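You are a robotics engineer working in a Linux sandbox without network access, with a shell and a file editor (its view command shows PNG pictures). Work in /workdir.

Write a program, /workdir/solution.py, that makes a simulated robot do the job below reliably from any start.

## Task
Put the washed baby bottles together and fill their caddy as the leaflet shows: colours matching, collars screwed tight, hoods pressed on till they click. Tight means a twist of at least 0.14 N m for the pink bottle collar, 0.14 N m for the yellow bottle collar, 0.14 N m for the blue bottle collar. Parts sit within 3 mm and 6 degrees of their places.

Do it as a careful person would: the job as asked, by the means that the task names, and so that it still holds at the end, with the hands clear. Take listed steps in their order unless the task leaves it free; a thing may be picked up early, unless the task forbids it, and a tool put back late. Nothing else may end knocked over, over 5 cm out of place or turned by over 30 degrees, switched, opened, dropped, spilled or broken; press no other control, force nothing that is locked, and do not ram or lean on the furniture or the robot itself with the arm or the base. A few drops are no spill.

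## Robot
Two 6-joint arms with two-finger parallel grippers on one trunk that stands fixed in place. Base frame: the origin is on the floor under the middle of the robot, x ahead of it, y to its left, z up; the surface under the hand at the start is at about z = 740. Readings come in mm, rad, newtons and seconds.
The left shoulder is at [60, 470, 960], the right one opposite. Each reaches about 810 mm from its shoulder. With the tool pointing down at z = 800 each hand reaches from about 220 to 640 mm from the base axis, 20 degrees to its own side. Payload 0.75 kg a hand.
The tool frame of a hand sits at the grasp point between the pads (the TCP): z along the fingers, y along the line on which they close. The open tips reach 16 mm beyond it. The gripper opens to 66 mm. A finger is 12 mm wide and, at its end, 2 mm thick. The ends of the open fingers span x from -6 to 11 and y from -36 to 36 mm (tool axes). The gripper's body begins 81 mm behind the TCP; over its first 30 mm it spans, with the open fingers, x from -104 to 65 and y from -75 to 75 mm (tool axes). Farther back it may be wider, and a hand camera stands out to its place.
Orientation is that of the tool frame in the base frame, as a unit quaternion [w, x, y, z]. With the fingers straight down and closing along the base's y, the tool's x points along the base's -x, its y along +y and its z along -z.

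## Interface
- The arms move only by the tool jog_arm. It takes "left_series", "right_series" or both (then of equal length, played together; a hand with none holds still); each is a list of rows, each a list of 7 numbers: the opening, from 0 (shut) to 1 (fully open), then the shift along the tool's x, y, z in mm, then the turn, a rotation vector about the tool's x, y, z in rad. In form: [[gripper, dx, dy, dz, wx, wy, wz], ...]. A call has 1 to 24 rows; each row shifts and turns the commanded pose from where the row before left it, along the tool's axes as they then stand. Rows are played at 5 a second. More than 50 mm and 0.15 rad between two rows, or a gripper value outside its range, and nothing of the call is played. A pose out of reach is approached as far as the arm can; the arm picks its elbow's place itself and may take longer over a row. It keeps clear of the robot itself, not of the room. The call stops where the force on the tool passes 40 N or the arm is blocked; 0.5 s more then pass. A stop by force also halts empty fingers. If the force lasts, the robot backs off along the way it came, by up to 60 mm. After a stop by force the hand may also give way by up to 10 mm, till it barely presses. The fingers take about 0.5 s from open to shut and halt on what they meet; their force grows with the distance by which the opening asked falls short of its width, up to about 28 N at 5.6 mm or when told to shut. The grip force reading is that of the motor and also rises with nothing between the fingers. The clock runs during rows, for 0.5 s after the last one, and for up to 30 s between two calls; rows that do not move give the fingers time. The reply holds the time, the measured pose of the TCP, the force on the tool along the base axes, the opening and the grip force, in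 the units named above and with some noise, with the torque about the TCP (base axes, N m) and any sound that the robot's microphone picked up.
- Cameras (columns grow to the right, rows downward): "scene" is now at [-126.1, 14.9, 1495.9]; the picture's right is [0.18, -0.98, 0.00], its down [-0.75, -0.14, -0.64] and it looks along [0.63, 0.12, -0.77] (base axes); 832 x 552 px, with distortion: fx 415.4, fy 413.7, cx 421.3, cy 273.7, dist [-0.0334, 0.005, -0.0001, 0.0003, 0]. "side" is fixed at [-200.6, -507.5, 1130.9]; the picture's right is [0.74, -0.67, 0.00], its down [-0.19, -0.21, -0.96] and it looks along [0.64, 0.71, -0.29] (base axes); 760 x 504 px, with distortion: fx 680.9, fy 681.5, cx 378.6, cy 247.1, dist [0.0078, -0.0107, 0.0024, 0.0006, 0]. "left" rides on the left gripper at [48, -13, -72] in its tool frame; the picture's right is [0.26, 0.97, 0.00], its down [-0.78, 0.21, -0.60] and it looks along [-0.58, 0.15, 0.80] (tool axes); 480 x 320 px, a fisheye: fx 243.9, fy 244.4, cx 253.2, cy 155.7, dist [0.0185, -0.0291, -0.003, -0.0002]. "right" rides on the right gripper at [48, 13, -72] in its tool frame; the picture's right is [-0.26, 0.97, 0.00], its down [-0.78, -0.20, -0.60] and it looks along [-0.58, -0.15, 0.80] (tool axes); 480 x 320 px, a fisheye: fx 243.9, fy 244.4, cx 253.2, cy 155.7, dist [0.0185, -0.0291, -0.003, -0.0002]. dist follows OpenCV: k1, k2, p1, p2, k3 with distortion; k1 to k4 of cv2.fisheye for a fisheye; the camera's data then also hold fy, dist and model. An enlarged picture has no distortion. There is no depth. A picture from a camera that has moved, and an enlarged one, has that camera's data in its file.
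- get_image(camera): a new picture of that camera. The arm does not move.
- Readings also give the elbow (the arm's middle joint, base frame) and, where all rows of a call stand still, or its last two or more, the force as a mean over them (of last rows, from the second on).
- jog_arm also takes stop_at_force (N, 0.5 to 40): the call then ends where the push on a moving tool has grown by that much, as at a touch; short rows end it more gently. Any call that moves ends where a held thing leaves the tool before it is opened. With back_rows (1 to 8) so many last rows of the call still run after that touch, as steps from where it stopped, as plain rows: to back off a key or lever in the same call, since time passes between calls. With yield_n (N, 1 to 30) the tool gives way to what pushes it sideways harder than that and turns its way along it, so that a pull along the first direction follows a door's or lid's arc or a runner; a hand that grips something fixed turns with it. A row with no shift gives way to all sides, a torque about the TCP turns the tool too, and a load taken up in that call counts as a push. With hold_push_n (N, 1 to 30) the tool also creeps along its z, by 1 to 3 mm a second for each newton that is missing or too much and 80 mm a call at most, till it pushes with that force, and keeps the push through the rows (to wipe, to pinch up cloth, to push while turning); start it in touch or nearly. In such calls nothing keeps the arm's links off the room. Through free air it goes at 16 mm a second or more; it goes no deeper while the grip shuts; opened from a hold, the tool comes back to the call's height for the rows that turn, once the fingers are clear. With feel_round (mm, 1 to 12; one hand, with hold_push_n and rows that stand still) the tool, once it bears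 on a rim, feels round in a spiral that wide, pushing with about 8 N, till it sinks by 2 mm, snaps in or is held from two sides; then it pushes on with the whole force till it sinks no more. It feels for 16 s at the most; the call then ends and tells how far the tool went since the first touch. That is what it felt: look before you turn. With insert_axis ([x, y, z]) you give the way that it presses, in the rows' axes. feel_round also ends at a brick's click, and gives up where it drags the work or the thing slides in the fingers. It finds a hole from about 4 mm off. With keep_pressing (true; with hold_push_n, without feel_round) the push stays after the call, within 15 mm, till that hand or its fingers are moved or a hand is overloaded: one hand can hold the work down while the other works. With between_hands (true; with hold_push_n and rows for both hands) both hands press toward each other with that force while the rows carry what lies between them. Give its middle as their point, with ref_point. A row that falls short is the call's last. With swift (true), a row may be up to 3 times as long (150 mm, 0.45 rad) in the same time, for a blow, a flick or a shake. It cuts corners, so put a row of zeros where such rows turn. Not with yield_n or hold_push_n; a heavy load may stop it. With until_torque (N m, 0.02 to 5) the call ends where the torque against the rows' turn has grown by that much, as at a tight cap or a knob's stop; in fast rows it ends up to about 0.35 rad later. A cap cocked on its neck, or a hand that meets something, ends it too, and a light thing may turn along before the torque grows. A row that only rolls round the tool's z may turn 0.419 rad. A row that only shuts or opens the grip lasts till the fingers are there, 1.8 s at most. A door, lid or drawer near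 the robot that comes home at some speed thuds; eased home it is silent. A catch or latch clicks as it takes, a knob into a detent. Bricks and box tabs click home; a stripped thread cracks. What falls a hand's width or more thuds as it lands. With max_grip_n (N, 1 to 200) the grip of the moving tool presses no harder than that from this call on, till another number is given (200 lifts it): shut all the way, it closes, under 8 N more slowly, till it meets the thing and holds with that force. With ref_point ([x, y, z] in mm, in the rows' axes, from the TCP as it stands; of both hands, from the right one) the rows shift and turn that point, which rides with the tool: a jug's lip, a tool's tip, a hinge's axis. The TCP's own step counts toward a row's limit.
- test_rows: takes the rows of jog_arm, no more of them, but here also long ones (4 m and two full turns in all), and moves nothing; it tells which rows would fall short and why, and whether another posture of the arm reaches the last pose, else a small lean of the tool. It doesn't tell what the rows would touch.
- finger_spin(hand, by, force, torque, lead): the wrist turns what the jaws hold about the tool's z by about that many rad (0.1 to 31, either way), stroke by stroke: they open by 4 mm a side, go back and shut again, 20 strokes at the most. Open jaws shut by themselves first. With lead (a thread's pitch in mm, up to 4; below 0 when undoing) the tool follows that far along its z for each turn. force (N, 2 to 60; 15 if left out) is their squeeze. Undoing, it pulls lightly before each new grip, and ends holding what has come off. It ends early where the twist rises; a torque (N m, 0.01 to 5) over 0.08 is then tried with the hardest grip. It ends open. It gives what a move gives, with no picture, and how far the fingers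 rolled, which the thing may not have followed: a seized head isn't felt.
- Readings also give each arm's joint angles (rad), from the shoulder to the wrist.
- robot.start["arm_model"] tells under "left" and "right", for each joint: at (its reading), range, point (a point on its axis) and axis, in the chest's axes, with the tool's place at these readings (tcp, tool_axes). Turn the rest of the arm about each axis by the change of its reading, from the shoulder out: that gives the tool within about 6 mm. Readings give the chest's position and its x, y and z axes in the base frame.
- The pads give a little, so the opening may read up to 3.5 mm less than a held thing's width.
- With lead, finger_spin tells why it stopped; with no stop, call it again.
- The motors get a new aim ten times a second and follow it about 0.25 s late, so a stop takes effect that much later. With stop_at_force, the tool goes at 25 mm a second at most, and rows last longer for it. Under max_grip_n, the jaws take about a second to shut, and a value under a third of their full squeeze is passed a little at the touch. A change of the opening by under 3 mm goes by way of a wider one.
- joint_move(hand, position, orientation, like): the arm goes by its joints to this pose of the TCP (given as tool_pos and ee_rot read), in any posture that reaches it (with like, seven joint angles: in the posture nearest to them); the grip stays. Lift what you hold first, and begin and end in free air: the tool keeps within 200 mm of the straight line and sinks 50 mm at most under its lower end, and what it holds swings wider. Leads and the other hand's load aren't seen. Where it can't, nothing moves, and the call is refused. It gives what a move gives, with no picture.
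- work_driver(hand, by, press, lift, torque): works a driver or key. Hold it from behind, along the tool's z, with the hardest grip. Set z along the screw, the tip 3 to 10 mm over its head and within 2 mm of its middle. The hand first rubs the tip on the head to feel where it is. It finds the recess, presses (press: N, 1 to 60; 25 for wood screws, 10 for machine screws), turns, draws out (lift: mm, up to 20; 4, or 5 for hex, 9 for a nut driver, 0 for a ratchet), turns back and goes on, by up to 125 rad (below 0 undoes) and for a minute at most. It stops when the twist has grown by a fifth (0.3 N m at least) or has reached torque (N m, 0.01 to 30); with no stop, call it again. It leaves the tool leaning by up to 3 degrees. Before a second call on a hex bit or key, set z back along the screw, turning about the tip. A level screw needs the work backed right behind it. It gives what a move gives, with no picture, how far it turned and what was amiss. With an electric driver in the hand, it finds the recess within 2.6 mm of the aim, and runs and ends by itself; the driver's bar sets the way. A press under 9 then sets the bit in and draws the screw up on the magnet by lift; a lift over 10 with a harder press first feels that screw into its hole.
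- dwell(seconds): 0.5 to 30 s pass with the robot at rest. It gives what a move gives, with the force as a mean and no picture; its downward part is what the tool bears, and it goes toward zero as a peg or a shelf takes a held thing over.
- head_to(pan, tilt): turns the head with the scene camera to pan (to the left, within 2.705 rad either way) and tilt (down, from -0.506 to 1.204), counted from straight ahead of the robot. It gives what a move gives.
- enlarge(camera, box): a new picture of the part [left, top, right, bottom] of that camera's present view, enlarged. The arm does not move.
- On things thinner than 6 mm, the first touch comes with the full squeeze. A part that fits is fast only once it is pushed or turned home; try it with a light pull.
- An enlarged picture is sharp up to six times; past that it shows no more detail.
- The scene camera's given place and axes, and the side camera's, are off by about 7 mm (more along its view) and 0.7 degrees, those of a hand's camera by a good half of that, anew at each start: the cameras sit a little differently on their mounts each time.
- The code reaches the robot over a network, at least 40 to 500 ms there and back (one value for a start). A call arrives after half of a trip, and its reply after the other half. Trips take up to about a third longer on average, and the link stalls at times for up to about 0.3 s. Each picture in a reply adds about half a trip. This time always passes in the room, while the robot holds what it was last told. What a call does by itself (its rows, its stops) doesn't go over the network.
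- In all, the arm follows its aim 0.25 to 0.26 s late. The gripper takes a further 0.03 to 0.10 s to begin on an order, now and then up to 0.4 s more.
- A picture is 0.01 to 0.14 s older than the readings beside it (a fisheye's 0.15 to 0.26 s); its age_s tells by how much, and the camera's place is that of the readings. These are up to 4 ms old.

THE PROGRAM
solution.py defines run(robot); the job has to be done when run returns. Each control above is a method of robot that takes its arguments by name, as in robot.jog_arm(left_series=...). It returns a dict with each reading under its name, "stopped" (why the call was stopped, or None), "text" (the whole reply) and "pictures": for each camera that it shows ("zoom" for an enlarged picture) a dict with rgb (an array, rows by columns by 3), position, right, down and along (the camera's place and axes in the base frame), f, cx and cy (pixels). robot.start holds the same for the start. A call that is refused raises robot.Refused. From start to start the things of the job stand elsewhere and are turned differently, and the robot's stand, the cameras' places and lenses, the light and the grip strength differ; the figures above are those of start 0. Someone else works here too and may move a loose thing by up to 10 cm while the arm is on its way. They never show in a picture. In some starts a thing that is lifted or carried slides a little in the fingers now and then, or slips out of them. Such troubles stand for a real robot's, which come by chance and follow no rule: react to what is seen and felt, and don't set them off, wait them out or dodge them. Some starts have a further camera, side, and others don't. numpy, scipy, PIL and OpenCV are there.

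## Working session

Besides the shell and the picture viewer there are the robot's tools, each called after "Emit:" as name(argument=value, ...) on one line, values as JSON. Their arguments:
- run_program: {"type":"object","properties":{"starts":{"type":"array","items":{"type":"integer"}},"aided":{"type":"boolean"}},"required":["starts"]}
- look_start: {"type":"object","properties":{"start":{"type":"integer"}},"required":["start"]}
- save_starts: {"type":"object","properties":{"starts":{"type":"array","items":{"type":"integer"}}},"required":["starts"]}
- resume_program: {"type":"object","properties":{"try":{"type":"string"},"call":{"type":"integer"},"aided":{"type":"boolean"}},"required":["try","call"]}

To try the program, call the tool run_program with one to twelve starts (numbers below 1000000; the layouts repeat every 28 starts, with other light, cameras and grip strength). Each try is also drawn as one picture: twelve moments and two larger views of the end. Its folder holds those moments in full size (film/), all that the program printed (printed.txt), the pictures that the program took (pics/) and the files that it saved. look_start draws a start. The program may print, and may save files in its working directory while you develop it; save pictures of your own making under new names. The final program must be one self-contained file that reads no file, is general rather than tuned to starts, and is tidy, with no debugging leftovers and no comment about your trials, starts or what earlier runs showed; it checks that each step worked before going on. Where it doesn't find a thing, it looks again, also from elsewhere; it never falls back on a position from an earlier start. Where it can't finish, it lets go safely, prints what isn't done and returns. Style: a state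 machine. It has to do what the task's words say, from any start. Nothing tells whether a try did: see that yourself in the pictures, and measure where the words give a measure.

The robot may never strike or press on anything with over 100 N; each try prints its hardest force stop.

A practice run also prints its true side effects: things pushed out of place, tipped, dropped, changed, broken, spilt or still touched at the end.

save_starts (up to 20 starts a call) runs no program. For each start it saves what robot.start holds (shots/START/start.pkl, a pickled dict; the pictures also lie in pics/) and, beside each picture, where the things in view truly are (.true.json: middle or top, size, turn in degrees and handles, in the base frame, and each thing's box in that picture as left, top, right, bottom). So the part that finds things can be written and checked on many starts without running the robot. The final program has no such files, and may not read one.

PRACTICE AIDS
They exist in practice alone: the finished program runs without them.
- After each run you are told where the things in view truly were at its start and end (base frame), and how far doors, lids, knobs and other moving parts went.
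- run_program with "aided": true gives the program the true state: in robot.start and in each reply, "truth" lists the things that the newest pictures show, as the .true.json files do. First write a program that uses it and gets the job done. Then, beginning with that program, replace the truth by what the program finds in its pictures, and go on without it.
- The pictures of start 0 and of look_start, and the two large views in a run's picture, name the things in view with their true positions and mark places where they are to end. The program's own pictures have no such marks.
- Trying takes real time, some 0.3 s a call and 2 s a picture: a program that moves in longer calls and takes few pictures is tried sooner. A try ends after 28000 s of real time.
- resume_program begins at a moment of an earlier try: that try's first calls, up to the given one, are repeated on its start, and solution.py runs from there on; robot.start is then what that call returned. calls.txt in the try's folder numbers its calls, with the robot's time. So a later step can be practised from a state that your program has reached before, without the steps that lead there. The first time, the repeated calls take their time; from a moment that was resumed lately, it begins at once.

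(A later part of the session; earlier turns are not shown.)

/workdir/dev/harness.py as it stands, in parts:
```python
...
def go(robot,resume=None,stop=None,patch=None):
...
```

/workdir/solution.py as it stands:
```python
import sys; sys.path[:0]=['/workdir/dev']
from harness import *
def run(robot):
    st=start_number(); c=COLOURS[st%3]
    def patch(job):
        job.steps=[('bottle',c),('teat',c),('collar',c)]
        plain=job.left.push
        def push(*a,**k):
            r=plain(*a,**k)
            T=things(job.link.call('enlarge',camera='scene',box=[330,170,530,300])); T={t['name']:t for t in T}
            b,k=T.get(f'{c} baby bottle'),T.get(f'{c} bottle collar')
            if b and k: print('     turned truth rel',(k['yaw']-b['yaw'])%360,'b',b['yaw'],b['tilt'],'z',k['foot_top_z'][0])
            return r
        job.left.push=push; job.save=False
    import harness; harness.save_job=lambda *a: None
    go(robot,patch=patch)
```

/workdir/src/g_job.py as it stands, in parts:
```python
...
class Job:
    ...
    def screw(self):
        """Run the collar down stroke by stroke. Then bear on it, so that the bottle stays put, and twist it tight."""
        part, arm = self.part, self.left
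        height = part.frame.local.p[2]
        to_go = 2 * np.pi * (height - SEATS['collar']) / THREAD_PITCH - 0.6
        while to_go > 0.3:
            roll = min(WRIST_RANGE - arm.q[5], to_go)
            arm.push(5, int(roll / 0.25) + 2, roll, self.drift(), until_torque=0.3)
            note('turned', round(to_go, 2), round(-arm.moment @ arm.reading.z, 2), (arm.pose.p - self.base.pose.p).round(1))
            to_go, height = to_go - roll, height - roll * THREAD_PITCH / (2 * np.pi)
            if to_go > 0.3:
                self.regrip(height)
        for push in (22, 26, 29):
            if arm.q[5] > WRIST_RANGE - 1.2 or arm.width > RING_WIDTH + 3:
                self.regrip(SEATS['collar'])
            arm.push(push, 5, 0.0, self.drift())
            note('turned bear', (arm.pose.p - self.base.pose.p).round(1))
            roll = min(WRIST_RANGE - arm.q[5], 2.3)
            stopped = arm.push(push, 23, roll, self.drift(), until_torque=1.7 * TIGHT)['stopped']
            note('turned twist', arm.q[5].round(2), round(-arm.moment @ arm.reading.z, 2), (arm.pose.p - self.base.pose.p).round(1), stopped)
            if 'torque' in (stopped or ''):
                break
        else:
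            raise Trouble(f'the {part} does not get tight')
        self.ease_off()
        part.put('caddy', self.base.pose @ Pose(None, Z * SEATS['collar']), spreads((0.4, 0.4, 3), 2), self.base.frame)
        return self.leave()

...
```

```bash
cd /workdir; cat src/a_geom.py dev/harness.py dev/util.py; cat tmp/stats.py
```

```text
import time
from collections import namedtuple
from enum import Enum, auto
from functools import lru_cache

import cv2
import numpy as np
from scipy.spatial import ConvexHull
from scipy.spatial.transform import Rotation

X, Y, Z = np.eye(3)


# ---------------------------------------------------------------- geometry

def unit(v):
    v = np.asarray(v, float)
    return v / np.maximum(np.linalg.norm(v, axis=-1, keepdims=True), 1e-12)


def norm(v):
    return float(np.linalg.norm(v))


def turn(vector):
    """Rotation matrix of a rotation vector."""
    return cv2.Rodrigues(np.asarray(vector, float))[0]


def turn_vector(matrix):
    return Rotation.from_matrix(matrix).as_rotvec()


def swing(a, b):
    """The smallest rotation that takes direction a to direction b."""
    c = np.cross(unit(a), unit(b))
    if norm(c) < 1e-9 and np.dot(a, b) < 0:
        return turn(np.pi * unit(np.cross(a, [0.6, 0.48, 0.64])))
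    return turn(unit(c) * np.arctan2(norm(c), unit(a) @ unit(b)))


def angle_between(a, b):
    return float(np.arccos(np.clip(unit(a) @ unit(b), -1, 1)))


def wrap(angle):
    return (angle + np.pi) % (2 * np.pi) - np.pi


class Pose:
    """A rigid transform: axes R (as columns) and origin p in mm."""

    def __init__(self, R=None, p=(0, 0, 0)):
        self.R = np.eye(3) if R is None else np.array(R, float)
        self.p = np.array(p, float)

    def __matmul__(self, other):
        return Pose(self.R @ other.R, self.R @ other.p + self.p)

    def __call__(self, points):
        return np.asarray(points, float) @ self.R.T + self.p

    def inv(self):
        return Pose(self.R.T, -self.R.T @ self.p)

    def shifted(self, by):
        return Pose(self.R, self.p + by)

    def advanced(self, mm):
        return self.shifted(mm * self.z)

    def turned(self, R, about):
        return Pose(R @ self.R, R @ (self.p - about) + about)

    def blend(self, other, s):
        return Pose(turn(s * turn_vector(other.R @ self.R.T)) @ self.R, self.p + s * (other.p - self.p))

    def offset_to(self, other):
        """Shift and turn, along the base axes, that lead to the other pose."""
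        return np.r_[other.p - self.p, turn_vector(other.R @ self.R.T)]

    def nudged(self, offset):
        return Pose(turn(offset[3:]) @ self.R, self.p + offset[:3])

    @property
    def z(self):
        return self.R[:, 2]


# -------------------------------------------------------------- kinematics

SHOULDER = {'left': np.array([60., 470, 960]), 'right': np.array([60., -470, 960])}
UPPER_ARM = np.array([60., 0, 300])
FOREARM, HAND = 300.0, 200.0
JOINT_LOW = np.array([-3.054, -1.815, 0.035, -3.054, -1.832, -3.054])
JOINT_HIGH = np.array([3.054, 1.2217, 3.106, 3.054, 2.199, 3.054])
JOINT_AXES = (Z, Y, Y, X, Y, X)
TOOL_IN_WRIST = turn(Y * np.pi / 2)


def joints_of(reading, side):
    """The six joint angles, with the same sense of turning for both arms."""
    s = -1 if side == 'left' else 1
    return np.array(reading)[[0, 1, 3, 4, 5, 6]] * [s, 1, 1, s, 1, s]


def chain(q, side):
    """Tool pose, and a point on each joint's axis and its direction."""
    return cached_chain(tuple(q), side)


@lru_cache(maxsize=64)
def cached_chain(q, side):
    links = (0 * X, UPPER_ARM, FOREARM * X, 0 * X, HAND * X, 0 * X)
    R, p, points, axes = np.eye(3), SHOULDER[side], [], []
    for angle, axis, link in zip(np.subtract(q, [0, 0, np.pi / 2, 0, 0, 0]), JOINT_AXES, links):
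        points.append(p)
        axes.append(R @ axis)
        R = R @ turn(axis * angle)
        p = p + R @ link
    return Pose(R @ TOOL_IN_WRIST, p), np.array(points), np.array(axes)


def jacobian(q, side):
    tool, points, axes = chain(q, side)
    return np.vstack([np.cross(axes, tool.p - points).T, axes.T])


def solve_joints(pose, side, near=None):
    """Elbow-up joint angles for a tool pose (the wrist as near as can be to `near`), or None."""
    w = pose.p - HAND * pose.z - SHOULDER[side]
    upper, span = norm(UPPER_ARM), norm(w)
    if not 60 < span < upper + FOREARM - 0.5:
        return None
    lean = np.arctan2(UPPER_ARM[0], UPPER_ARM[2])
    at_shoulder = np.arccos((upper ** 2 + span ** 2 - FOREARM ** 2) / (2 * upper * span))
    at_elbow = np.arccos((upper ** 2 + FOREARM ** 2 - span ** 2) / (2 * upper * FOREARM))
    q = np.array([np.arctan2(w[1], w[0]), np.arctan2(norm(w[:2]), w[2]) - at_shoulder - lean,
                  np.pi - at_elbow + lean, 0, 0, 0])
    M = (turn(Z * q[0]) @ turn(Y * (q[1] + q[2] - np.pi / 2))).T @ pose.R @ TOOL_IN_WRIST.T
    q[3:] = np.arctan2(M[1, 0], -M[2, 0]), np.arccos(np.clip(M[0, 0], -1, 1)), np.arctan2(M[0, 1], M[0, 2])
    flipped = np.r_[q[:3], wrap(q[3] + np.pi), -q[4], wrap(q[5] + np.pi)]
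    if near is None:
        return q if abs(q[3]) <= abs(flipped[3]) else flipped
    return min((q, flipped), key=lambda c: norm(c - near))


def joint_margin(q):
    return -1.0 if q is None else float(min((q - JOINT_LOW).min(), (JOINT_HIGH - q).min()))


def heading(point, side):
    d = np.asarray(point)[:2] - SHOULDER[side][:2]
    return float(np.arctan2(d[1], d[0]))


def pointing(yaw, lean=0.0, roll=0.0):
    """Tool axes: down, leaning toward the direction `yaw` by `lean`, the camera on the near side."""
    return turn(Z * yaw) @ turn(Y * (np.pi - lean)) @ turn(Z * roll)


def note(*words):
    print('    ', *words)
import sys; sys.path[:0]=['/workdir/dev']
from util import *
import g_job, traceback
from g_job import *
def save_job(job,name):
    link,world=job.link,job.world
    c,o,r=link.__dict__.pop('call',None),world.__dict__.pop('observe',None),link.robot; link.robot=None
    os.makedirs('ck',exist_ok=True); pickle.dump(job,open(f'ck/{link.count}.pkl','wb')); link.robot=r; link.call=c; world.observe=o
    print('CHECKPOINT',link.count,name)
def things(r):
    T=r.get('truth') or []; return T['things'] if isinstance(T,dict) else T
def watch(job):
    """Log the true pose of the present part beside the believed one, and the joint lags."""
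    link,world=job.link,job.world; call=link.call; observe=world.observe; last=[[]]; lags=open('lags.txt','w')
    def c(name,**a):
        r=call(name,**a)
        if name in('get_image','enlarge'): last[0]=things(r)
        if name=='jog_arm' and 'hold_push_n' not in a:
            arm=link.arms['left' if 'left_series' in a else 'right']; qa=solve_joints(arm.aim,arm.side,arm.q)
            if qa is not None: lags.write(json.dumps([link.count,arm.side,len(a[arm.side+'_series']),*[list(np.round(v,5)) for v in(qa,arm.q,arm.goal)]])+'\n'); lags.flush()
        return r
    def o(view,*a,**k):
        r=observe(view,*a,**k); p=job.part
        if p is not None:
            C=[t for t in last[0] if t['name']==true_name(p)]
            if C:
                t=min(C,key=lambda t:norm(t['centre']-p.middle)); e=p.middle-t['centre']
                others=[q.middle-u['centre'] for q in world.located if q is not p and q.kind!='teat' and q.visible>20 for u in last[0] if u['name']==true_name(q)]
                rel=e-np.median(others,axis=0) if others else e*np.nan
                print(f"  truth {p.place} {t['centre']} tilt {t['tilt']} vs {np.degrees(angle_between(p.pose.z,Z)):.0f} err {e.round(1)} rel {rel.round(1)} m{p.match:.2f}",(p.frame.local.p.round(1),p.frame.local.z.round(2)) if p.place=='hand' else '',('yaws',[u['yaw'] for u in last[0] if p.paint in u['name'] and 'hood' not in u['name']]) if p.kind=='collar' and p.place=='caddy' else '')
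        return r
    link.call=c; world.observe=o
def go(robot,resume=None,stop=None,patch=None):
    sys.stdout=Tee()
    if resume: job=pickle.load(open(resume,'rb')); job.link.robot=robot
    else: job=g_job.Job(robot)
    trace(job.link); spy(job.world)
    watch(job)
    def note(*w):
        print('    ',*w)
        if w[0]=='==':
            if getattr(job.link,'count',0): save_job(job,w[1])
            if w[1]=='RECOVER':
                Image.fromarray(job.link.picture('scene',[200,100,650,400])['rgb']).save(f'ov/{job.link.count:04d}_trouble.jpg')
            if stop and stop(job): raise SystemExit
    for m in list(sys.modules.values()):
        if getattr(m,'__file__',None) and '/workdir/src' in m.__file__: m.note=note
    if patch: patch(job)
    try: job.run()
    except SystemExit: pass
    except Exception: print(traceback.format_exc())
def load(run,call):
    """A checkpoint, and the last picture of a hand camera taken at that pose."""
    import glob
    job=pickle.load(open(f'/workdir/runs/{run}/ck/{call}.pkl','rb')); return job
def picture_of(run,name):
    f=f'/workdir/runs/{run}/pics/{name}'; d=json.load(open(f+'.json')); d['rgb']=np.array(Image.open(f+'.png').convert('RGB')); return d
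def hand_view(job,run,side):
    import glob
    arm=job.link.arms[side]; eye=(arm.reading@arm.camera.rest).p
    fs=[f for f in glob.glob(f'/workdir/runs/{run}/pics/*_{side}.json') if 'true' not in f]
    f=min(fs,key=lambda f:norm(json.load(open(f))['position']-eye)); d=picture_of(run,os.path.basename(f)[:-5])
    v=View(d,arm.camera,np.median(job.world.casts[side],axis=0)); v.blockers=arm.fingers(); return v
import sys,pickle,json,os; sys.path[:0]=['/workdir/src','/workdir/dev']
from e_world import *
from PIL import Image
from truth import layout
np.set_printoptions(suppress=True, precision=2, linewidth=170)
def overlay(view,bodies,scenery=(),k=2,text=None):
    im=cv2.resize(np.clip(view.rgb,0,255).astype(np.uint8),None,fx=k,fy=k,interpolation=cv2.INTER_CUBIC)
    for b in bodies:
        if not view.shows(view.project(b.middle),-60)[0]: continue
        _,px,n,o,w=visible_contour(view,b,[*bodies,*scenery],4)
        for p,oo in zip((px+.5)*k-.5,o): cv2.circle(im,(int(round(p[0])),int(round(p[1]))),1,(255,0,0) if oo else (0,0,255),-1)
    if text: cv2.putText(im,text,(5,20),0,.6,(255,0,255),2)
    return im
def sheet(ims,nc,out='/workdir/tmp/a.png',w=None):
    if w: ims=[cv2.resize(i,(w,int(i.shape[0]*w/i.shape[1])),interpolation=cv2.INTER_AREA) for i in ims]
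    H=max(i.shape[0] for i in ims); W=max(i.shape[1] for i in ims)
    ims=[np.pad(i,((0,H-i.shape[0]),(0,W-i.shape[1]),(0,0))) for i in ims]
    while len(ims)%nc: ims.append(ims[0]*0)
    Image.fromarray(np.vstack([np.hstack(ims[i:i+nc]) for i in range(0,len(ims),nc)])).save(out)
def start_number():
    return int(os.getcwd().split('start')[-1].split('_')[0])
def true_name(p):
    return {'bottle':f'{p.paint} baby bottle','teat':'bottle teat','brush':'teat brush'}.get(p.kind,f'{p.paint} bottle {p.kind}')
def errors(world,start):
    T=layout(start); out=[]
    for p in world.parts:
        if p.place=='lost': out.append(f'{p}:LOST'); continue
        if p.kind in('cup','tube'): c=np.array([495,195+CADDY_PLACES[p.paint]])
        else:
            C=[np.array(t['centre'][:2]) for t in T if t['name']==true_name(p)]
            if not C: continue
            c=min(C,key=lambda c:norm(c-p.middle[:2]))
        d=p.middle[:2]-c; out.append(f'{p.paint[0]}{p.kind[:3]}({d[0]:.1f},{d[1]:.1f})')
    return ' '.join(out)
def spy(world):
    """Save an overlay of each observed picture."""
    os.makedirs('ov',exist_ok=True); plain=world.observe; count=[0]; link=world.link
    def observe(view,*a,**k):
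        t0=time.process_time(); r=plain(view,*a,**k); count[0]=link.count
        txt=' '.join(f'{p.paint[0]}{p.kind[:3]}{p.match:.1f}' for p in world.located if p.visible>8)
        print(f'  look{count[0]} {time.process_time()-t0:.1f}s',txt)
        Image.fromarray(overlay(view,world.located,world.fixtures,2 if view.size[0]<600 else 1,str(count[0]))).save(f'ov/{count[0]:04d}.jpg',quality=80)
        return r
    world.observe=observe
from f_moves import *
D=np.radians
def dd(a,b): return a.offset_to(b)*[1,1,1,57.3,57.3,57.3]
class Tee:
    def __init__(s): s.f=open('log.txt','w')
    def write(s,t): s.f.write(t); s.f.flush()
    def flush(s): pass
def trace(link):
    plain=link.call; n=[getattr(link,'count',0)]
    def call(name,**a):
        r=plain(name,**a); n[0]+=1; link.count=n[0]
        if name in('get_image','enlarge'): return r
        side=a.get('hand') or ('left' if 'left_series' in a else 'right' if 'right_series' in a else None)
        extra={k:v for k,v in a.items() if k not in('left_series','right_series','hand','position','orientation','like')}
        txt=r['text']; import re
        rest=[l for l in txt.split('\n') if l.strip() and not re.match(r'\s*(t:|left_|right_|left joints|right joints|chest|head pan|truth)',l)]
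        if side:
            arm=link.arms[side]
            print(f"   #{n[0]} t{r['t']:.0f} {name[:5]} {side[0]} n{len(a.get(side+'_series',[]))} {extra or ''} p{arm.pose.p.round(1)} w{arm.width} g{arm.squeeze} F{arm.force} Mz{arm.moment[2]}",r['stopped'] or '',' | '.join(rest)[:400])
        return r
    link.call=call
def checkpoint(obj,link,world,name):
    c,o,r=link.__dict__.pop('call',None),world.__dict__.pop('observe',None),link.robot; link.robot=None
    pickle.dump((obj,link,world),open(name+'.pkl','wb')); link.robot=r; link.call=c; world.observe=o
    print('CHECKPOINT',name,link.count)
def restore(path,robot):
    obj,link,world=pickle.load(open(path,'rb')); link.robot=robot; trace(link); spy(world); return obj,link,world
def snap(world,part_or_p,name,half=90):
    p=np.array(part_or_p); v=world.close_up(p-half,p+half); Image.fromarray(np.clip(v.rgb,0,255).astype(np.uint8)).save(f'ov/{name}.jpg',quality=88); return v
def side(link,name,box=None):
    try: p=link.picture('side',box)
    except Trouble: return
    Image.fromarray(p['rgb']).save(f'ov/{name}.jpg',quality=88)
def tell(link,*names,box=(300,150,480,270),save=None):
    r=link.call('enlarge',camera='side',box=list(box))
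    if save: Image.fromarray(r['pictures']['zoom']['rgb']).save(f'ov/{save}.jpg',quality=88)
    T=r['truth']; T=T['things'] if isinstance(T,dict) else T
    print('TRUTH',[(t['name'],t['centre'],t['yaw'],t['tilt'],t['foot_top_z']) for t in T if any(n in t['name'] for n in names)])
import re,sys,collections,numpy as np
S=collections.defaultdict(list)
for f in sys.argv[1:]:
    st=None
    for l in open(f):
        m=re.match(r"\s+== (\w+) \('(\w+)'",l)
        if m: st=m.groups()
        m=re.match(r"  truth (\w+) \[.*?\] tilt (\d+) vs (\d+) err \[(.*?)\] rel \[(.*?)\] m([\d.]+)",l)
        if m:
            t,v=int(m[2]),int(m[3]); rel=np.array(m[5].split(),float)
            S[(st[1],st[0],m[1])].append((abs(t-v),np.hypot(*rel[:2]),rel[2],float(m[6])))
for k,v in sorted(S.items()):
    v=np.array(v); print(k,len(v),'dtilt mean %.1f max %d'%(v[:,0].mean(),v[:,0].max()),'rel xy med %.1f p90 %.1f'%(np.nanmedian(v[:,1]),np.nanpercentile(v[:,1],90)),'z med %.1f sd %.1f'%(np.nanmedian(v[:,2]),np.nanstd(v[:,2])),'match min %.2f p10 %.2f med %.2f'%(v[:,3].min(),np.percentile(v[:,3],10),np.median(v[:,3])))
```

```bash
cd /workdir; sed -i 's/for push in (22, 26, 29):/for push in (23, 26, 29):/; s/until_torque=1.7 \* TIGHT/until_torque=1.5 * TIGHT/' src/g_job.py
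cat > dev/stub.py <<'E'
import sys; sys.path[:0]=['/workdir/dev']
from harness import go
def run(robot): go(robot)
E
cp dev/stub.py solution.py; df -h /workdir | tail -1; du -sh runs; nproc; free -g | head -2
```

```text
/dev/vda        252G  3.5G   78G   5% /
2.0G	runs
2
               total        used        free      shared  buff/cache   available
Mem:               3           0           3           0           0           3
```

Emit:
run_program(starts=[46,47,51,35,36,39,41,43,45,29,32,33], aided=true)

```text
start 46: the program ran to its end; ended at 792 s after 393 calls; force stops 0; side effects: none; picture: runs/019_start46/film.png
truly, at the start (base frame, mm): pink baby bottle middle [407.0, 496.0, 800.0], turned 68.0 degrees; bottle teat middle [387.0, 299.0, 760.0], turned 120.0 degrees; yellow baby bottle middle [486.0, 464.0, 800.0], turned 138.0 degrees; bottle teat middle [387.0, 231.0, 760.0], turned 97.0 degrees; blue baby bottle middle [328.0, 527.0, 800.0], turned -152.0 degrees; bottle teat middle [362.0, 164.0, 760.0], turned 120.0 degrees; teat brush middle [463.0, 407.0, 805.0], turned 68.0 degrees; pink bottle collar middle [531.0, -36.0, 751.0], turned 101.0 degrees; pink bottle hood middle [464.0, -145.0, 762.0], turned 63.0 degrees; yellow bottle collar middle [292.0, -31.0, 751.0], turned 112.0 degrees; yellow bottle hood middle [636.0, -12.0, 762.0], turned 90.0 degrees; blue bottle collar middle [390.0, 16.0, 751.0], turned 55.0 degrees; blue bottle hood middle [316.0, -111.0, 762.0], turned 75.0 degrees; bottle drying board middle [400.0, 477.0, 765.0], turned -112.0 degrees; baby bottle caddy middle [495.0, 175.0, 760.0], turned -90.0 degrees; juicer lid middle [350.0, -355.0, 782.0], turned 90.0 degrees
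truly, at the end (base frame, mm): pink baby bottle middle [497.0, 280.0, 801.0], turned 93.0 degrees; bottle teat middle [495.0, 195.0, 870.0], turned 124.0 degrees; yellow baby bottle middle [495.0, 196.0, 801.0], turned 17.0 degrees; bottle teat middle [494.0, 110.0, 870.0], turned 81.0 degrees; blue baby bottle middle [495.0, 110.0, 801.0], turned -88.0 degrees; bottle teat middle [497.0, 280.0, 870.0], turned 143.0 degrees; teat brush middle [463.0, 407.0, 805.0], turned 68.0 degrees; pink bottle collar middle [531.0, -36.0, 751.0], turned 101.0 degrees; pink bottle hood middle [464.0, -145.0, 762.0], turned 63.0 degrees; yellow bottle collar middle [495.0, 196.0, 854.0], turned -137.0 degrees; yellow bottle hood middle [636.0, -12.0, 762.0], turned 90.0 degrees; blue bottle collar middle [495.0, 110.0, 854.0], turned 120.0 degrees; blue bottle hood middle [317.0, -116.0, 762.0], turned 75.0 degrees; baby bottle caddy middle [496.0, 175.0, 760.0], turned -90.0 degrees; bottle drying board middle [400.0, 477.0, 765.0], turned -112.0 degrees; juicer bowl middle [509.0, -373.0, 772.0], turned -70.0 degrees

start 47: the program ran to its end; ended at 1171 s after 650 calls; force stops 0; side effects: bb brush is still touched; picture: runs/019_start47/film.png
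truly, at the start (base frame, mm): pink baby bottle middle [507.0, 431.0, 800.0], turned 92.0 degrees; bottle teat middle [314.0, 277.0, 760.0], turned 81.0 degrees; yellow baby bottle middle [592.0, 435.0, 800.0], turned 162.0 degrees; bottle teat middle [412.0, 282.0, 760.0], turned 71.0 degrees; blue baby bottle middle [422.0, 428.0, 800.0], turned -128.0 degrees; bottle teat middle [304.0, 190.0, 760.0], turned 116.0 degrees; teat brush middle [594.0, 373.0, 805.0], turned 92.0 degrees; pink bottle collar middle [645.0, -41.0, 751.0], turned 53.0 degrees; pink bottle hood middle [528.0, -61.0, 762.0], turned 83.0 degrees; yellow bottle collar middle [332.0, -5.0, 751.0], turned 80.0 degrees; yellow bottle hood middle [623.0, -156.0, 762.0], turned 66.0 degrees; blue bottle collar middle [434.0, -37.0, 751.0], turned 98.0 degrees; blue bottle hood middle [298.0, -74.0, 762.0], turned 99.0 degrees; bottle drying board middle [507.0, 411.0, 765.0], turned -88.0 degrees; baby bottle caddy middle [495.0, 175.0, 760.0], turned -90.0 degrees; juicer lid middle [350.0, -355.0, 782.0], turned 90.0 degrees
truly, at the end (base frame, mm): pink baby bottle middle [496.0, 281.0, 801.0], turned -48.0 degrees; bottle teat middle [495.0, 195.0, 870.0], turned 29.0 degrees; yellow baby bottle middle [495.0, 195.0, 801.0], turned -106.0 degrees; bottle teat middle [496.0, 111.0, 870.0], turned -42.0 degrees; blue baby bottle middle [496.0, 111.0, 801.0], turned -130.0 degrees; bottle teat middle [496.0, 280.0, 870.0], turned 36.0 degrees; teat brush middle [499.0, 52.0, 849.0], turned 176.0 degrees; pink bottle collar middle [496.0, 281.0, 854.0], turned 90.0 degrees; pink bottle hood middle [496.0, 281.0, 880.0], turned 125.0 degrees; yellow bottle collar middle [495.0, 195.0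, 854.0], turned 152.0 degrees; yellow bottle hood middle [495.0, 195.0, 880.0], turned 113.0 degrees; blue bottle collar middle [496.0, 111.0, 854.0], turned 180.0 degrees; blue bottle hood middle [496.0, 111.0, 880.0], turned 126.0 degrees; baby bottle caddy middle [496.0, 175.0, 760.0], turned -90.0 degrees; juicer lid middle [350.0, -355.0, 782.0], turned 90.0 degrees; juicer motor middle [470.0, -525.0, 802.0], turned -90.0 degrees

start 51: the program ran to its end; ended at 1190 s after 598 calls; force stops 0; side effects: none; picture: runs/019_start51/film.png
truly, at the start (base frame, mm): pink baby bottle middle [442.0, 481.0, 800.0], turned 100.0 degrees; bottle teat middle [383.0, 273.0, 760.0], turned 95.0 degrees; yellow baby bottle middle [525.0, 495.0, 800.0], turned 170.0 degrees; bottle teat middle [361.0, 184.0, 760.0], turned 123.0 degrees; blue baby bottle middle [358.0, 466.0, 800.0], turned -120.0 degrees; bottle teat middle [404.0, 111.0, 760.0], turned 87.0 degrees; teat brush middle [536.0, 434.0, 805.0], turned 100.0 degrees; pink bottle collar middle [566.0, -24.0, 751.0], turned 123.0 degrees; pink bottle hood middle [397.0, -38.0, 762.0], turned 101.0 degrees; yellow bottle collar middle [303.0, 44.0, 751.0], turned 78.0 degrees; yellow bottle hood middle [680.0, -83.0, 762.0], turned 117.0 degrees; blue bottle collar middle [478.0, -23.0, 751.0], turned 100.0 degrees; blue bottle hood middle [356.0, -123.0, 762.0], turned 74.0 degrees; bottle drying board middle [445.0, 461.0, 765.0], turned -80.0 degrees; baby bottle caddy middle [495.0, 175.0, 760.0], turned -90.0 degrees; juicer lid middle [350.0, -355.0, 782.0], turned 90.0 degrees
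truly, at the end (base frame, mm): pink baby bottle middle [495.0, 280.0, 801.0], turned 33.0 degrees; bottle teat middle [494.0, 194.0, 870.0], turned 15.0 degrees; yellow baby bottle middle [495.0, 194.0, 801.0], turned -57.0 degrees; bottle teat middle [495.0, 279.0, 870.0], turned 119.0 degrees; blue baby bottle middle [495.0, 110.0, 801.0], turned -141.0 degrees; bottle teat middle [495.0, 110.0, 870.0], turned 53.0 degrees; teat brush middle [495.0, 49.0, 806.0], turned 120.0 degrees; pink bottle collar middle [495.0, 280.0, 854.0], turned -122.0 degrees; pink bottle hood middle [495.0, 280.0, 880.0], turned 139.0 degrees; yellow bottle collar middle [495.0, 194.0, 854.0], turned -169.0 degrees; yellow bottle hood middle [495.0, 194.0, 880.0], turned 169.0 degrees; blue bottle collar middle [495.0, 110.0, 854.0], turned -176.0 degrees; blue bottle hood middle [495.0, 110.0, 880.0], turned 111.0 degrees; juicer lid middle [350.0, -355.0, 782.0], turned 90.0 degrees; bottle drying board middle [444.0, 461.0, 765.0], turned -80.0 degrees; juicer motor middle [470.0, -525.0, 802.0], turned -90.0 degrees

start 35: the program ran to its end; ended at 1134 s after 679 calls; force stops 0; side effects: bb brush is still touched; picture: runs/019_start35/film.png
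truly, at the start (base frame, mm): pink baby bottle middle [507.0, 463.0, 800.0], turned 86.0 degrees; bottle teat middle [418.0, 264.0, 760.0], turned 91.0 degrees; yellow baby bottle middle [592.0, 456.0, 800.0], turned 156.0 degrees; bottle teat middle [395.0, 184.0, 760.0], turned 120.0 degrees; blue baby bottle middle [422.0, 469.0, 800.0], turned -134.0 degrees; bottle teat middle [393.0, 40.0, 760.0], turned 69.0 degrees; teat brush middle [587.0, 394.0, 805.0], turned 86.0 degrees; pink bottle collar middle [525.0, -59.0, 751.0], turned 76.0 degrees; pink bottle hood middle [480.0, -153.0, 762.0], turned 82.0 degrees; yellow bottle collar middle [326.0, 25.0, 751.0], turned 86.0 degrees; yellow bottle hood middle [652.0, -90.0, 762.0], turned 71.0 degrees; blue bottle collar middle [394.0, -55.0, 751.0], turned 107.0 degrees; blue bottle hood middle [411.0, -193.0, 762.0], turned 98.0 degrees; baby bottle caddy middle [495.0, 175.0, 760.0], turned -90.0 degrees; bottle drying board middle [506.0, 443.0, 765.0], turned -94.0 degrees; juicer lid middle [350.0, -355.0, 782.0], turned 90.0 degrees
truly, at the end (base frame, mm): pink baby bottle middle [494.0, 280.0, 801.0], turned 34.0 degrees; bottle teat middle [492.0, 109.0, 870.0], turned 53.0 degrees; yellow baby bottle middle [494.0, 195.0, 801.0], turned -38.0 degrees; bottle teat middle [494.0, 195.0, 870.0], turned 160.0 degrees; blue baby bottle middle [493.0, 109.0, 801.0], turned -119.0 degrees; bottle teat middle [494.0, 280.0, 870.0], turned 58.0 degrees; teat brush middle [495.0, 54.0, 847.0], turned 129.0 degrees; pink bottle collar middle [494.0, 280.0, 854.0], turned 178.0 degrees; pink bottle hood middle [494.0, 280.0, 880.0], turned 134.0 degrees; yellow bottle collar middle [494.0, 195.0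, 854.0], turned 152.0 degrees; yellow bottle hood middle [494.0, 195.0, 880.0], turned 112.0 degrees; blue bottle collar middle [493.0, 109.0, 854.0], turned 178.0 degrees; blue bottle hood middle [493.0, 109.0, 880.0], turned 139.0 degrees; baby bottle caddy middle [495.0, 175.0, 760.0], turned -90.0 degrees; juicer lid middle [350.0, -355.0, 782.0], turned 90.0 degrees; juicer motor middle [470.0, -525.0, 802.0], turned -90.0 degrees

start 36: the program ran to its end; ended at 988 s after 574 calls; force stops 0; side effects: none; picture: runs/019_start36/film.png
truly, at the start (base frame, mm): pink baby bottle middle [506.0, 477.0, 800.0], turned 64.0 degrees; bottle teat middle [314.0, 289.0, 760.0], turned 71.0 degrees; yellow baby bottle middle [582.0, 439.0, 800.0], turned 134.0 degrees; bottle teat middle [324.0, 206.0, 760.0], turned 99.0 degrees; blue baby bottle middle [429.0, 514.0, 800.0], turned -156.0 degrees; bottle teat middle [408.0, 137.0, 760.0], turned 84.0 degrees; teat brush middle [555.0, 384.0, 805.0], turned 64.0 degrees; pink bottle collar middle [581.0, 10.0, 751.0], turned 108.0 degrees; pink bottle hood middle [436.0, -154.0, 762.0], turned 96.0 degrees; yellow bottle collar middle [348.0, -51.0, 751.0], turned 98.0 degrees; yellow bottle hood middle [562.0, -134.0, 762.0], turned 72.0 degrees; blue bottle collar middle [325.0, 42.0, 751.0], turned 103.0 degrees; blue bottle hood middle [363.0, -168.0, 762.0], turned 124.0 degrees; bottle drying board middle [497.0, 459.0, 765.0], turned -116.0 degrees; baby bottle caddy middle [495.0, 175.0, 760.0], turned -90.0 degrees; juicer lid middle [350.0, -355.0, 782.0], turned 90.0 degrees
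truly, at the end (base frame, mm): pink baby bottle middle [496.0, 279.0, 801.0], turned 64.0 degrees; bottle teat middle [496.0, 279.0, 870.0], turned 52.0 degrees; yellow baby bottle middle [496.0, 195.0, 801.0], turned -17.0 degrees; bottle teat middle [497.0, 194.0, 870.0], turned 61.0 degrees; blue baby bottle middle [495.0, 110.0, 801.0], turned -111.0 degrees; bottle teat middle [494.0, 109.0, 870.0], turned 47.0 degrees; teat brush middle [496.0, 50.0, 806.0], turned 103.0 degrees; pink bottle collar middle [496.0, 279.0, 854.0], turned -142.0 degrees; pink bottle hood middle [496.0, 279.0, 880.0], turned 144.0 degrees; yellow bottle collar middle [496.0, 195.0, 854.0], turned 161.0 degrees; yellow bottle hood middle [496.0, 195.0, 880.0], turned 115.0 degrees; blue bottle collar middle [495.0, 110.0, 854.0], turned 159.0 degrees; blue bottle hood middle [495.0, 110.0, 880.0], turned 162.0 degrees; juicer lid middle [350.0, -355.0, 782.0], turned 90.0 degrees; juicer motor middle [470.0, -525.0, 802.0], turned -90.0 degrees; bottle drying board middle [496.0, 458.0, 765.0], turned -116.0 degrees

start 39: the program ran to its end; ended at 1271 s after 589 calls; force stops 0; side effects: none; picture: runs/019_start39/film.png
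truly, at the start (base frame, mm): pink baby bottle middle [453.0, 469.0, 800.0], turned 104.0 degrees; bottle teat middle [310.0, 278.0, 760.0], turned 79.0 degrees; yellow baby bottle middle [536.0, 490.0, 800.0], turned 174.0 degrees; bottle teat middle [347.0, 177.0, 760.0], turned 116.0 degrees; blue baby bottle middle [371.0, 449.0, 800.0], turned -116.0 degrees; bottle teat middle [318.0, 94.0, 760.0], turned 93.0 degrees; teat brush middle [551.0, 430.0, 805.0], turned 104.0 degrees; pink bottle collar middle [616.0, -27.0, 751.0], turned 58.0 degrees; pink bottle hood middle [379.0, -61.0, 762.0], turned 84.0 degrees; yellow bottle collar middle [320.0, 16.0, 751.0], turned 75.0 degrees; yellow bottle hood middle [536.0, -150.0, 762.0], turned 77.0 degrees; blue bottle collar middle [463.0, -48.0, 751.0], turned 91.0 degrees; blue bottle hood middle [355.0, -166.0, 762.0], turned 58.0 degrees; baby bottle caddy middle [495.0, 175.0, 760.0], turned -90.0 degrees; bottle drying board middle [458.0, 450.0, 765.0], turned -76.0 degrees; juicer lid middle [350.0, -355.0, 782.0], turned 90.0 degrees
truly, at the end (base frame, mm): pink baby bottle middle [495.0, 280.0, 801.0], turned 19.0 degrees; bottle teat middle [494.0, 279.0, 870.0], turned 60.0 degrees; yellow baby bottle middle [494.0, 194.0, 801.0], turned -81.0 degrees; bottle teat middle [494.0, 109.0, 870.0], turned 53.0 degrees; blue baby bottle middle [494.0, 110.0, 801.0], turned -176.0 degrees; bottle teat middle [494.0, 194.0, 870.0], turned 82.0 degrees; teat brush middle [495.0, 49.0, 806.0], turned 125.0 degrees; pink bottle collar middle [495.0, 280.0, 854.0], turned 164.0 degrees; pink bottle hood middle [495.0, 280.0, 880.0], turned 120.0 degrees; yellow bottle collar middle [494.0, 194.0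, 854.0], turned 165.0 degrees; yellow bottle hood middle [494.0, 194.0, 880.0], turned 124.0 degrees; blue bottle collar middle [494.0, 110.0, 854.0], turned 148.0 degrees; blue bottle hood middle [494.0, 110.0, 880.0], turned 99.0 degrees; juicer lid middle [350.0, -355.0, 782.0], turned 90.0 degrees; juicer motor middle [470.0, -525.0, 802.0], turned -90.0 degrees; bottle drying board middle [458.0, 450.0, 765.0], turned -76.0 degrees

start 41: the program ran to its end; ended at 1228 s after 591 calls; force stops 0; side effects: none; picture: runs/019_start41/film.png
truly, at the start (base frame, mm): pink baby bottle middle [450.0, 474.0, 800.0], turned 79.0 degrees; bottle teat middle [311.0, 270.0, 760.0], turned 91.0 degrees; yellow baby bottle middle [533.0, 458.0, 800.0], turned 149.0 degrees; bottle teat middle [368.0, 200.0, 760.0], turned 64.0 degrees; blue baby bottle middle [366.0, 490.0, 800.0], turned -141.0 degrees; bottle teat middle [384.0, 71.0, 760.0], turned 78.0 degrees; teat brush middle [522.0, 397.0, 805.0], turned 79.0 degrees; pink bottle collar middle [594.0, -11.0, 751.0], turned 105.0 degrees; pink bottle hood middle [456.0, -172.0, 762.0], turned 102.0 degrees; yellow bottle collar middle [372.0, -23.0, 751.0], turned 106.0 degrees; yellow bottle hood middle [572.0, -166.0, 762.0], turned 119.0 degrees; blue bottle collar middle [482.0, -56.0, 751.0], turned 58.0 degrees; blue bottle hood middle [315.0, -166.0, 762.0], turned 101.0 degrees; bottle drying board middle [446.0, 454.0, 765.0], turned -101.0 degrees; baby bottle caddy middle [495.0, 175.0, 760.0], turned -90.0 degrees
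truly, at the end (base frame, mm): pink baby bottle middle [496.0, 279.0, 801.0], turned 17.0 degrees; bottle teat middle [496.0, 279.0, 870.0], turned 46.0 degrees; yellow baby bottle middle [495.0, 195.0, 801.0], turned -46.0 degrees; bottle teat middle [495.0, 194.0, 870.0], turned -1.0 degrees; blue baby bottle middle [494.0, 110.0, 801.0], turned -102.0 degrees; bottle teat middle [495.0, 111.0, 870.0], turned 68.0 degrees; teat brush middle [496.0, 51.0, 806.0], turned 124.0 degrees; pink bottle collar middle [496.0, 279.0, 854.0], turned -175.0 degrees; pink bottle hood middle [496.0, 279.0, 880.0], turned 153.0 degrees; yellow bottle collar middle [495.0, 195.0, 854.0], turned 147.0 degrees; yellow bottle hood middle [495.0, 195.0, 880.0], turned 165.0 degrees; blue bottle collar middle [494.0, 110.0, 854.0], turned 146.0 degrees; blue bottle hood middle [494.0, 110.0, 880.0], turned 136.0 degrees; juicer lid middle [350.0, -355.0, 782.0], turned 90.0 degrees; juicer motor middle [470.0, -525.0, 802.0], turned -90.0 degrees; bottle drying board middle [446.0, 454.0, 765.0], turned -101.0 degrees

start 43: the program ran to its end; ended at 733 s after 356 calls; force stops 0; side effects: none; picture: runs/019_start43/film.png
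truly, at the start (base frame, mm): pink baby bottle middle [508.0, 472.0, 800.0], turned 78.0 degrees; bottle teat middle [386.0, 255.0, 760.0], turned 114.0 degrees; yellow baby bottle middle [591.0, 455.0, 800.0], turned 148.0 degrees; bottle teat middle [406.0, 172.0, 760.0], turned 104.0 degrees; blue baby bottle middle [425.0, 490.0, 800.0], turned -142.0 degrees; bottle teat middle [330.0, 143.0, 760.0], turned 110.0 degrees; teat brush middle [578.0, 394.0, 805.0], turned 78.0 degrees; pink bottle collar middle [610.0, 43.0, 751.0], turned 76.0 degrees; pink bottle hood middle [454.0, -42.0, 762.0], turned 52.0 degrees; yellow bottle collar middle [363.0, 46.0, 751.0], turned 73.0 degrees; yellow bottle hood middle [550.0, -80.0, 762.0], turned 69.0 degrees; blue bottle collar middle [380.0, -59.0, 751.0], turned 89.0 degrees; blue bottle hood middle [417.0, -177.0, 762.0], turned 78.0 degrees; bottle drying board middle [504.0, 453.0, 765.0], turned -102.0 degrees; baby bottle caddy middle [495.0, 175.0, 760.0], turned -90.0 degrees; juicer lid middle [350.0, -355.0, 782.0], turned 90.0 degrees
truly, at the end (base frame, mm): pink baby bottle middle [497.0, 280.0, 801.0], turned 80.0 degrees; bottle teat middle [494.0, 195.0, 870.0], turned 101.0 degrees; yellow baby bottle middle [494.0, 196.0, 801.0], turned -26.0 degrees; bottle teat middle [493.0, 111.0, 870.0], turned 133.0 degrees; blue baby bottle middle [493.0, 110.0, 801.0], turned -140.0 degrees; bottle teat middle [496.0, 280.0, 870.0], turned 137.0 degrees; teat brush middle [578.0, 394.0, 805.0], turned 78.0 degrees; pink bottle collar middle [610.0, 43.0, 751.0], turned 76.0 degrees; pink bottle hood middle [454.0, -42.0, 762.0], turned 52.0 degrees; yellow bottle collar middle [494.0, 196.0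, 854.0], turned 134.0 degrees; yellow bottle hood middle [550.0, -80.0, 762.0], turned 69.0 degrees; blue bottle collar middle [493.0, 110.0, 854.0], turned 145.0 degrees; blue bottle hood middle [417.0, -177.0, 762.0], turned 78.0 degrees; baby bottle caddy middle [495.0, 175.0, 760.0], turned -90.0 degrees; juicer lid middle [350.0, -355.0, 782.0], turned 90.0 degrees; juicer motor middle [470.0, -525.0, 802.0], turned -90.0 degrees

start 45: the program ran to its end; ended at 1247 s after 664 calls; force stops 0; side effects: bb brush is still touched; picture: runs/019_start45/film.png
truly, at the start (base frame, mm): pink baby bottle middle [435.0, 450.0, 800.0], turned 101.0 degrees; bottle teat middle [301.0, 224.0, 760.0], turned 77.0 degrees; yellow baby bottle middle [518.0, 466.0, 800.0], turned 171.0 degrees; bottle teat middle [374.0, 238.0, 760.0], turned 69.0 degrees; blue baby bottle middle [351.0, 433.0, 800.0], turned -119.0 degrees; bottle teat middle [383.0, 53.0, 760.0], turned 60.0 degrees; teat brush middle [530.0, 406.0, 805.0], turned 101.0 degrees; pink bottle collar middle [588.0, 23.0, 751.0], turned 104.0 degrees; pink bottle hood middle [448.0, -136.0, 762.0], turned 116.0 degrees; yellow bottle collar middle [337.0, -38.0, 751.0], turned 67.0 degrees; yellow bottle hood middle [572.0, -163.0, 762.0], turned 78.0 degrees; blue bottle collar middle [512.0, -57.0, 751.0], turned 107.0 degrees; blue bottle hood middle [369.0, -157.0, 762.0], turned 97.0 degrees; bottle drying board middle [439.0, 430.0, 765.0], turned -79.0 degrees; baby bottle caddy middle [495.0, 175.0, 760.0], turned -90.0 degrees; juicer lid middle [350.0, -355.0, 782.0], turned 90.0 degrees
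truly, at the end (base frame, mm): pink baby bottle middle [494.0, 280.0, 801.0], turned 3.0 degrees; bottle teat middle [493.0, 280.0, 870.0], turned 47.0 degrees; yellow baby bottle middle [494.0, 195.0, 801.0], turned -79.0 degrees; bottle teat middle [494.0, 194.0, 870.0], turned 62.0 degrees; blue baby bottle middle [495.0, 111.0, 801.0], turned -87.0 degrees; bottle teat middle [495.0, 111.0, 870.0], turned 77.0 degrees; teat brush middle [500.0, 53.0, 852.0], turned 126.0 degrees; pink bottle collar middle [494.0, 280.0, 854.0], turned 180.0 degrees; pink bottle hood middle [494.0, 280.0, 880.0], turned 160.0 degrees; yellow bottle collar middle [494.0, 195.0, 854.0], turned 160.0 degrees; yellow bottle hood middle [494.0, 195.0, 880.0], turned 139.0 degrees; blue bottle collar middle [495.0, 111.0, 854.0], turned -121.0 degrees; blue bottle hood middle [495.0, 111.0, 880.0], turned 126.0 degrees; baby bottle caddy middle [495.0, 175.0, 760.0], turned -90.0 degrees; juicer lid middle [350.0, -355.0, 782.0], turned 90.0 degrees; baby bottle leaflet middle [772.0, 211.0, 873.0], turned -103.0 degrees

start 29: the program ran to its end; ended at 1054 s after 601 calls; force stops 0; side effects: none; picture: runs/019_start29/film.png
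truly, at the start (base frame, mm): pink baby bottle middle [427.0, 462.0, 800.0], turned 80.0 degrees; bottle teat middle [293.0, 217.0, 760.0], turned 87.0 degrees; yellow baby bottle middle [510.0, 446.0, 800.0], turned 150.0 degrees; bottle teat middle [353.0, 223.0, 760.0], turned 88.0 degrees; blue baby bottle middle [343.0, 477.0, 800.0], turned -140.0 degrees; bottle teat middle [412.0, 213.0, 760.0], turned 101.0 degrees; teat brush middle [499.0, 385.0, 805.0], turned 80.0 degrees; pink bottle collar middle [512.0, -51.0, 751.0], turned 90.0 degrees; pink bottle hood middle [335.0, -62.0, 762.0], turned 81.0 degrees; yellow bottle collar middle [312.0, 21.0, 751.0], turned 108.0 degrees; yellow bottle hood middle [587.0, -67.0, 762.0], turned 57.0 degrees; blue bottle collar middle [409.0, -61.0, 751.0], turned 76.0 degrees; blue bottle hood middle [475.0, -182.0, 762.0], turned 72.0 degrees; bottle drying board middle [423.0, 442.0, 765.0], turned -100.0 degrees; baby bottle caddy middle [495.0, 175.0, 760.0], turned -90.0 degrees; juicer lid middle [350.0, -355.0, 782.0], turned 90.0 degrees
truly, at the end (base frame, mm): pink baby bottle middle [493.0, 281.0, 801.0], turned 23.0 degrees; bottle teat middle [494.0, 281.0, 870.0], turned 47.0 degrees; yellow baby bottle middle [493.0, 195.0, 801.0], turned 10.0 degrees; bottle teat middle [493.0, 195.0, 870.0], turned 80.0 degrees; blue baby bottle middle [493.0, 111.0, 801.0], turned 167.0 degrees; bottle teat middle [494.0, 111.0, 870.0], turned -58.0 degrees; teat brush middle [495.0, 50.0, 806.0], turned 126.0 degrees; pink bottle collar middle [493.0, 281.0, 854.0], turned 172.0 degrees; pink bottle hood middle [493.0, 281.0, 880.0], turned 117.0 degrees; yellow bottle collar middle [493.0, 195.0,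 854.0], turned -144.0 degrees; yellow bottle hood middle [493.0, 195.0, 880.0], turned 97.0 degrees; blue bottle collar middle [493.0, 111.0, 854.0], turned 93.0 degrees; blue bottle hood middle [493.0, 111.0, 880.0], turned 110.0 degrees; juicer lid middle [350.0, -355.0, 782.0], turned 90.0 degrees; bottle drying board middle [423.0, 442.0, 765.0], turned -100.0 degrees; juicer motor middle [470.0, -525.0, 802.0], turned -90.0 degrees

start 32: the program ran to its end; ended at 1248 s after 633 calls; force stops 0; side effects: bb brush is still touched; picture: runs/019_start32/film.png
truly, at the start (base frame, mm): pink baby bottle middle [472.0, 526.0, 800.0], turned 79.0 degrees; bottle teat middle [438.0, 371.0, 760.0], turned 111.0 degrees; yellow baby bottle middle [555.0, 511.0, 800.0], turned 149.0 degrees; bottle teat middle [391.0, 225.0, 760.0], turned 124.0 degrees; blue baby bottle middle [388.0, 542.0, 800.0], turned -141.0 degrees; bottle teat middle [367.0, 158.0, 760.0], turned 78.0 degrees; teat brush middle [544.0, 450.0, 805.0], turned 79.0 degrees; pink bottle collar middle [531.0, -54.0, 751.0], turned 89.0 degrees; pink bottle hood middle [439.0, -70.0, 762.0], turned 95.0 degrees; yellow bottle collar middle [286.0, -47.0, 751.0], turned 94.0 degrees; yellow bottle hood middle [598.0, -173.0, 762.0], turned 80.0 degrees; blue bottle collar middle [400.0, 32.0, 751.0], turned 60.0 degrees; blue bottle hood middle [417.0, -178.0, 762.0], turned 91.0 degrees; bottle drying board middle [468.0, 507.0, 765.0], turned -101.0 degrees; baby bottle caddy middle [495.0, 175.0, 760.0], turned -90.0 degrees; juicer lid middle [350.0, -355.0, 782.0], turned 90.0 degrees
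truly, at the end (base frame, mm): pink baby bottle middle [495.0, 279.0, 801.0], turned 66.0 degrees; bottle teat middle [495.0, 110.0, 870.0], turned 49.0 degrees; yellow baby bottle middle [496.0, 194.0, 801.0], turned -21.0 degrees; bottle teat middle [496.0, 195.0, 870.0], turned 104.0 degrees; blue baby bottle middle [496.0, 109.0, 801.0], turned -95.0 degrees; bottle teat middle [495.0, 280.0, 870.0], turned 81.0 degrees; teat brush middle [498.0, 52.0, 851.0], turned 118.0 degrees; pink bottle collar middle [495.0, 279.0, 854.0], turned -148.0 degrees; pink bottle hood middle [495.0, 279.0, 880.0], turned 136.0 degrees; yellow bottle collar middle [496.0, 194.0, 854.0], turned 176.0 degrees; yellow bottle hood middle [496.0, 194.0, 880.0], turned 127.0 degrees; blue bottle collar middle [496.0, 109.0, 854.0], turned 144.0 degrees; blue bottle hood middle [496.0, 109.0, 880.0], turned 128.0 degrees; baby bottle caddy middle [496.0, 175.0, 760.0], turned -90.0 degrees; juicer lid middle [350.0, -355.0, 782.0], turned 90.0 degrees; baby bottle leaflet middle [763.0, 130.0, 873.0], turned -76.0 degrees

start 33: the program ran to its end; ended at 994 s after 576 calls; force stops 0; side effects: none; picture: runs/019_start33/film.png
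truly, at the start (base frame, mm): pink baby bottle middle [488.0, 463.0, 800.0], turned 94.0 degrees; bottle teat middle [360.0, 287.0, 760.0], turned 92.0 degrees; yellow baby bottle middle [573.0, 468.0, 800.0], turned 164.0 degrees; bottle teat middle [409.0, 210.0, 760.0], turned 86.0 degrees; blue baby bottle middle [403.0, 457.0, 800.0], turned -126.0 degrees; bottle teat middle [347.0, 90.0, 760.0], turned 102.0 degrees; teat brush middle [577.0, 406.0, 805.0], turned 94.0 degrees; pink bottle collar middle [545.0, -71.0, 751.0], turned 90.0 degrees; pink bottle hood middle [460.0, -122.0, 762.0], turned 113.0 degrees; yellow bottle collar middle [297.0, 15.0, 751.0], turned 85.0 degrees; yellow bottle hood middle [450.0, -22.0, 762.0], turned 84.0 degrees; blue bottle collar middle [379.0, 5.0, 751.0], turned 83.0 degrees; blue bottle hood middle [294.0, -127.0, 762.0], turned 61.0 degrees; baby bottle caddy middle [495.0, 175.0, 760.0], turned -90.0 degrees; bottle drying board middle [489.0, 443.0, 765.0], turned -86.0 degrees; juicer lid middle [350.0, -355.0, 782.0], turned 90.0 degrees
truly, at the end (base frame, mm): pink baby bottle middle [495.0, 282.0, 801.0], turned 39.0 degrees; bottle teat middle [492.0, 196.0, 870.0], turned 56.0 degrees; yellow baby bottle middle [493.0, 196.0, 801.0], turned -82.0 degrees; bottle teat middle [492.0, 112.0, 870.0], turned -13.0 degrees; blue baby bottle middle [492.0, 112.0, 801.0], turned 162.0 degrees; bottle teat middle [496.0, 282.0, 870.0], turned 106.0 degrees; teat brush middle [492.0, 51.0, 806.0], turned 117.0 degrees; pink bottle collar middle [495.0, 282.0, 854.0], turned -154.0 degrees; pink bottle hood middle [495.0, 282.0, 880.0], turned 161.0 degrees; yellow bottle collar middle [493.0, 196.0,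 854.0], turned 176.0 degrees; yellow bottle hood middle [493.0, 196.0, 880.0], turned 115.0 degrees; blue bottle collar middle [492.0, 112.0, 854.0], turned 86.0 degrees; blue bottle hood middle [492.0, 112.0, 880.0], turned 93.0 degrees; juicer lid middle [350.0, -355.0, 782.0], turned 90.0 degrees; juicer motor middle [470.0, -525.0, 802.0], turned -90.0 degrees; bottle drying board middle [488.0, 443.0, 765.0], turned -86.0 degrees
```

```bash
cd /workdir; for s in 46 47 51 35 36 39 41 43 45 29 32 33; do echo "--- $s"; grep -n -E '^[A-Z_]+:|Traceback|Error|refit|dropped' runs/019_start$s/log.txt | cut -c1-170; done
```

```text
--- 46
297:     refit 0.5623188405797102
579:PICK: the blue collar is not where it was
665:PICK: the pink collar is not where it was
688:PICK: the pink collar is not where it was
711:PICK: the pink collar is not where it was
734:PICK: the pink collar is not where it was
--- 47
153:     refit 0.48936170212765956
187:     refit 0.5608308605341247
1112:PLACE: the brush does not go onto the green tube
1137:PLACE: the brush does not go onto the green tube
1162:PLACE: the brush does not go onto the green tube
1192:PLACE: the brush does not go onto the green tube
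--- 51
180:     refit 0.568561872909699
--- 35
75:     refit 0.5591715976331361
298:     refit 0.5239520958083832
1170:PLACE: the brush does not go onto the green tube
1210:PLACE: the brush does not go onto the green tube
1230:PLACE: the brush does not go onto the green tube
1255:PLACE: the brush does not go onto the green tube
--- 36
289:     refit 0.5373134328358209
1021:     refit 0.551948051948052
--- 39
147:     refit 0.5251141552511416
255:     refit 0.36123348017621143
305:     refit 0.5856164383561644
--- 41
--- 43
272:     refit 0.5965417867435159
637:PICK: no hand can get at the pink collar
644:PICK: no hand can get at the pink collar
651:PICK: no hand can get at the pink collar
658:PICK: no hand can get at the pink collar
--- 45
176:     refit 0.543918918918919
924:     refit 0.5730994152046783
1128:PLACE: the brush does not go onto the green tube
1163:PLACE: the brush does not go onto the green tube
1188:PLACE: the brush does not go onto the green tube
1218:PLACE: the brush does not go onto the green tube
--- 29
--- 32
30:PICK: the blue bottle is not where it was
481:PICK: the yellow collar is not where it was
1095:PLACE: the brush does not go onto the green tube
1125:PLACE: the brush does not go onto the green tube
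1155:PLACE: the brush does not go onto the green tube
1180:PLACE: the brush does not go onto the green tube
--- 33
75:     refit 0.56797583081571
144:     refit 0.5677966101694916
```

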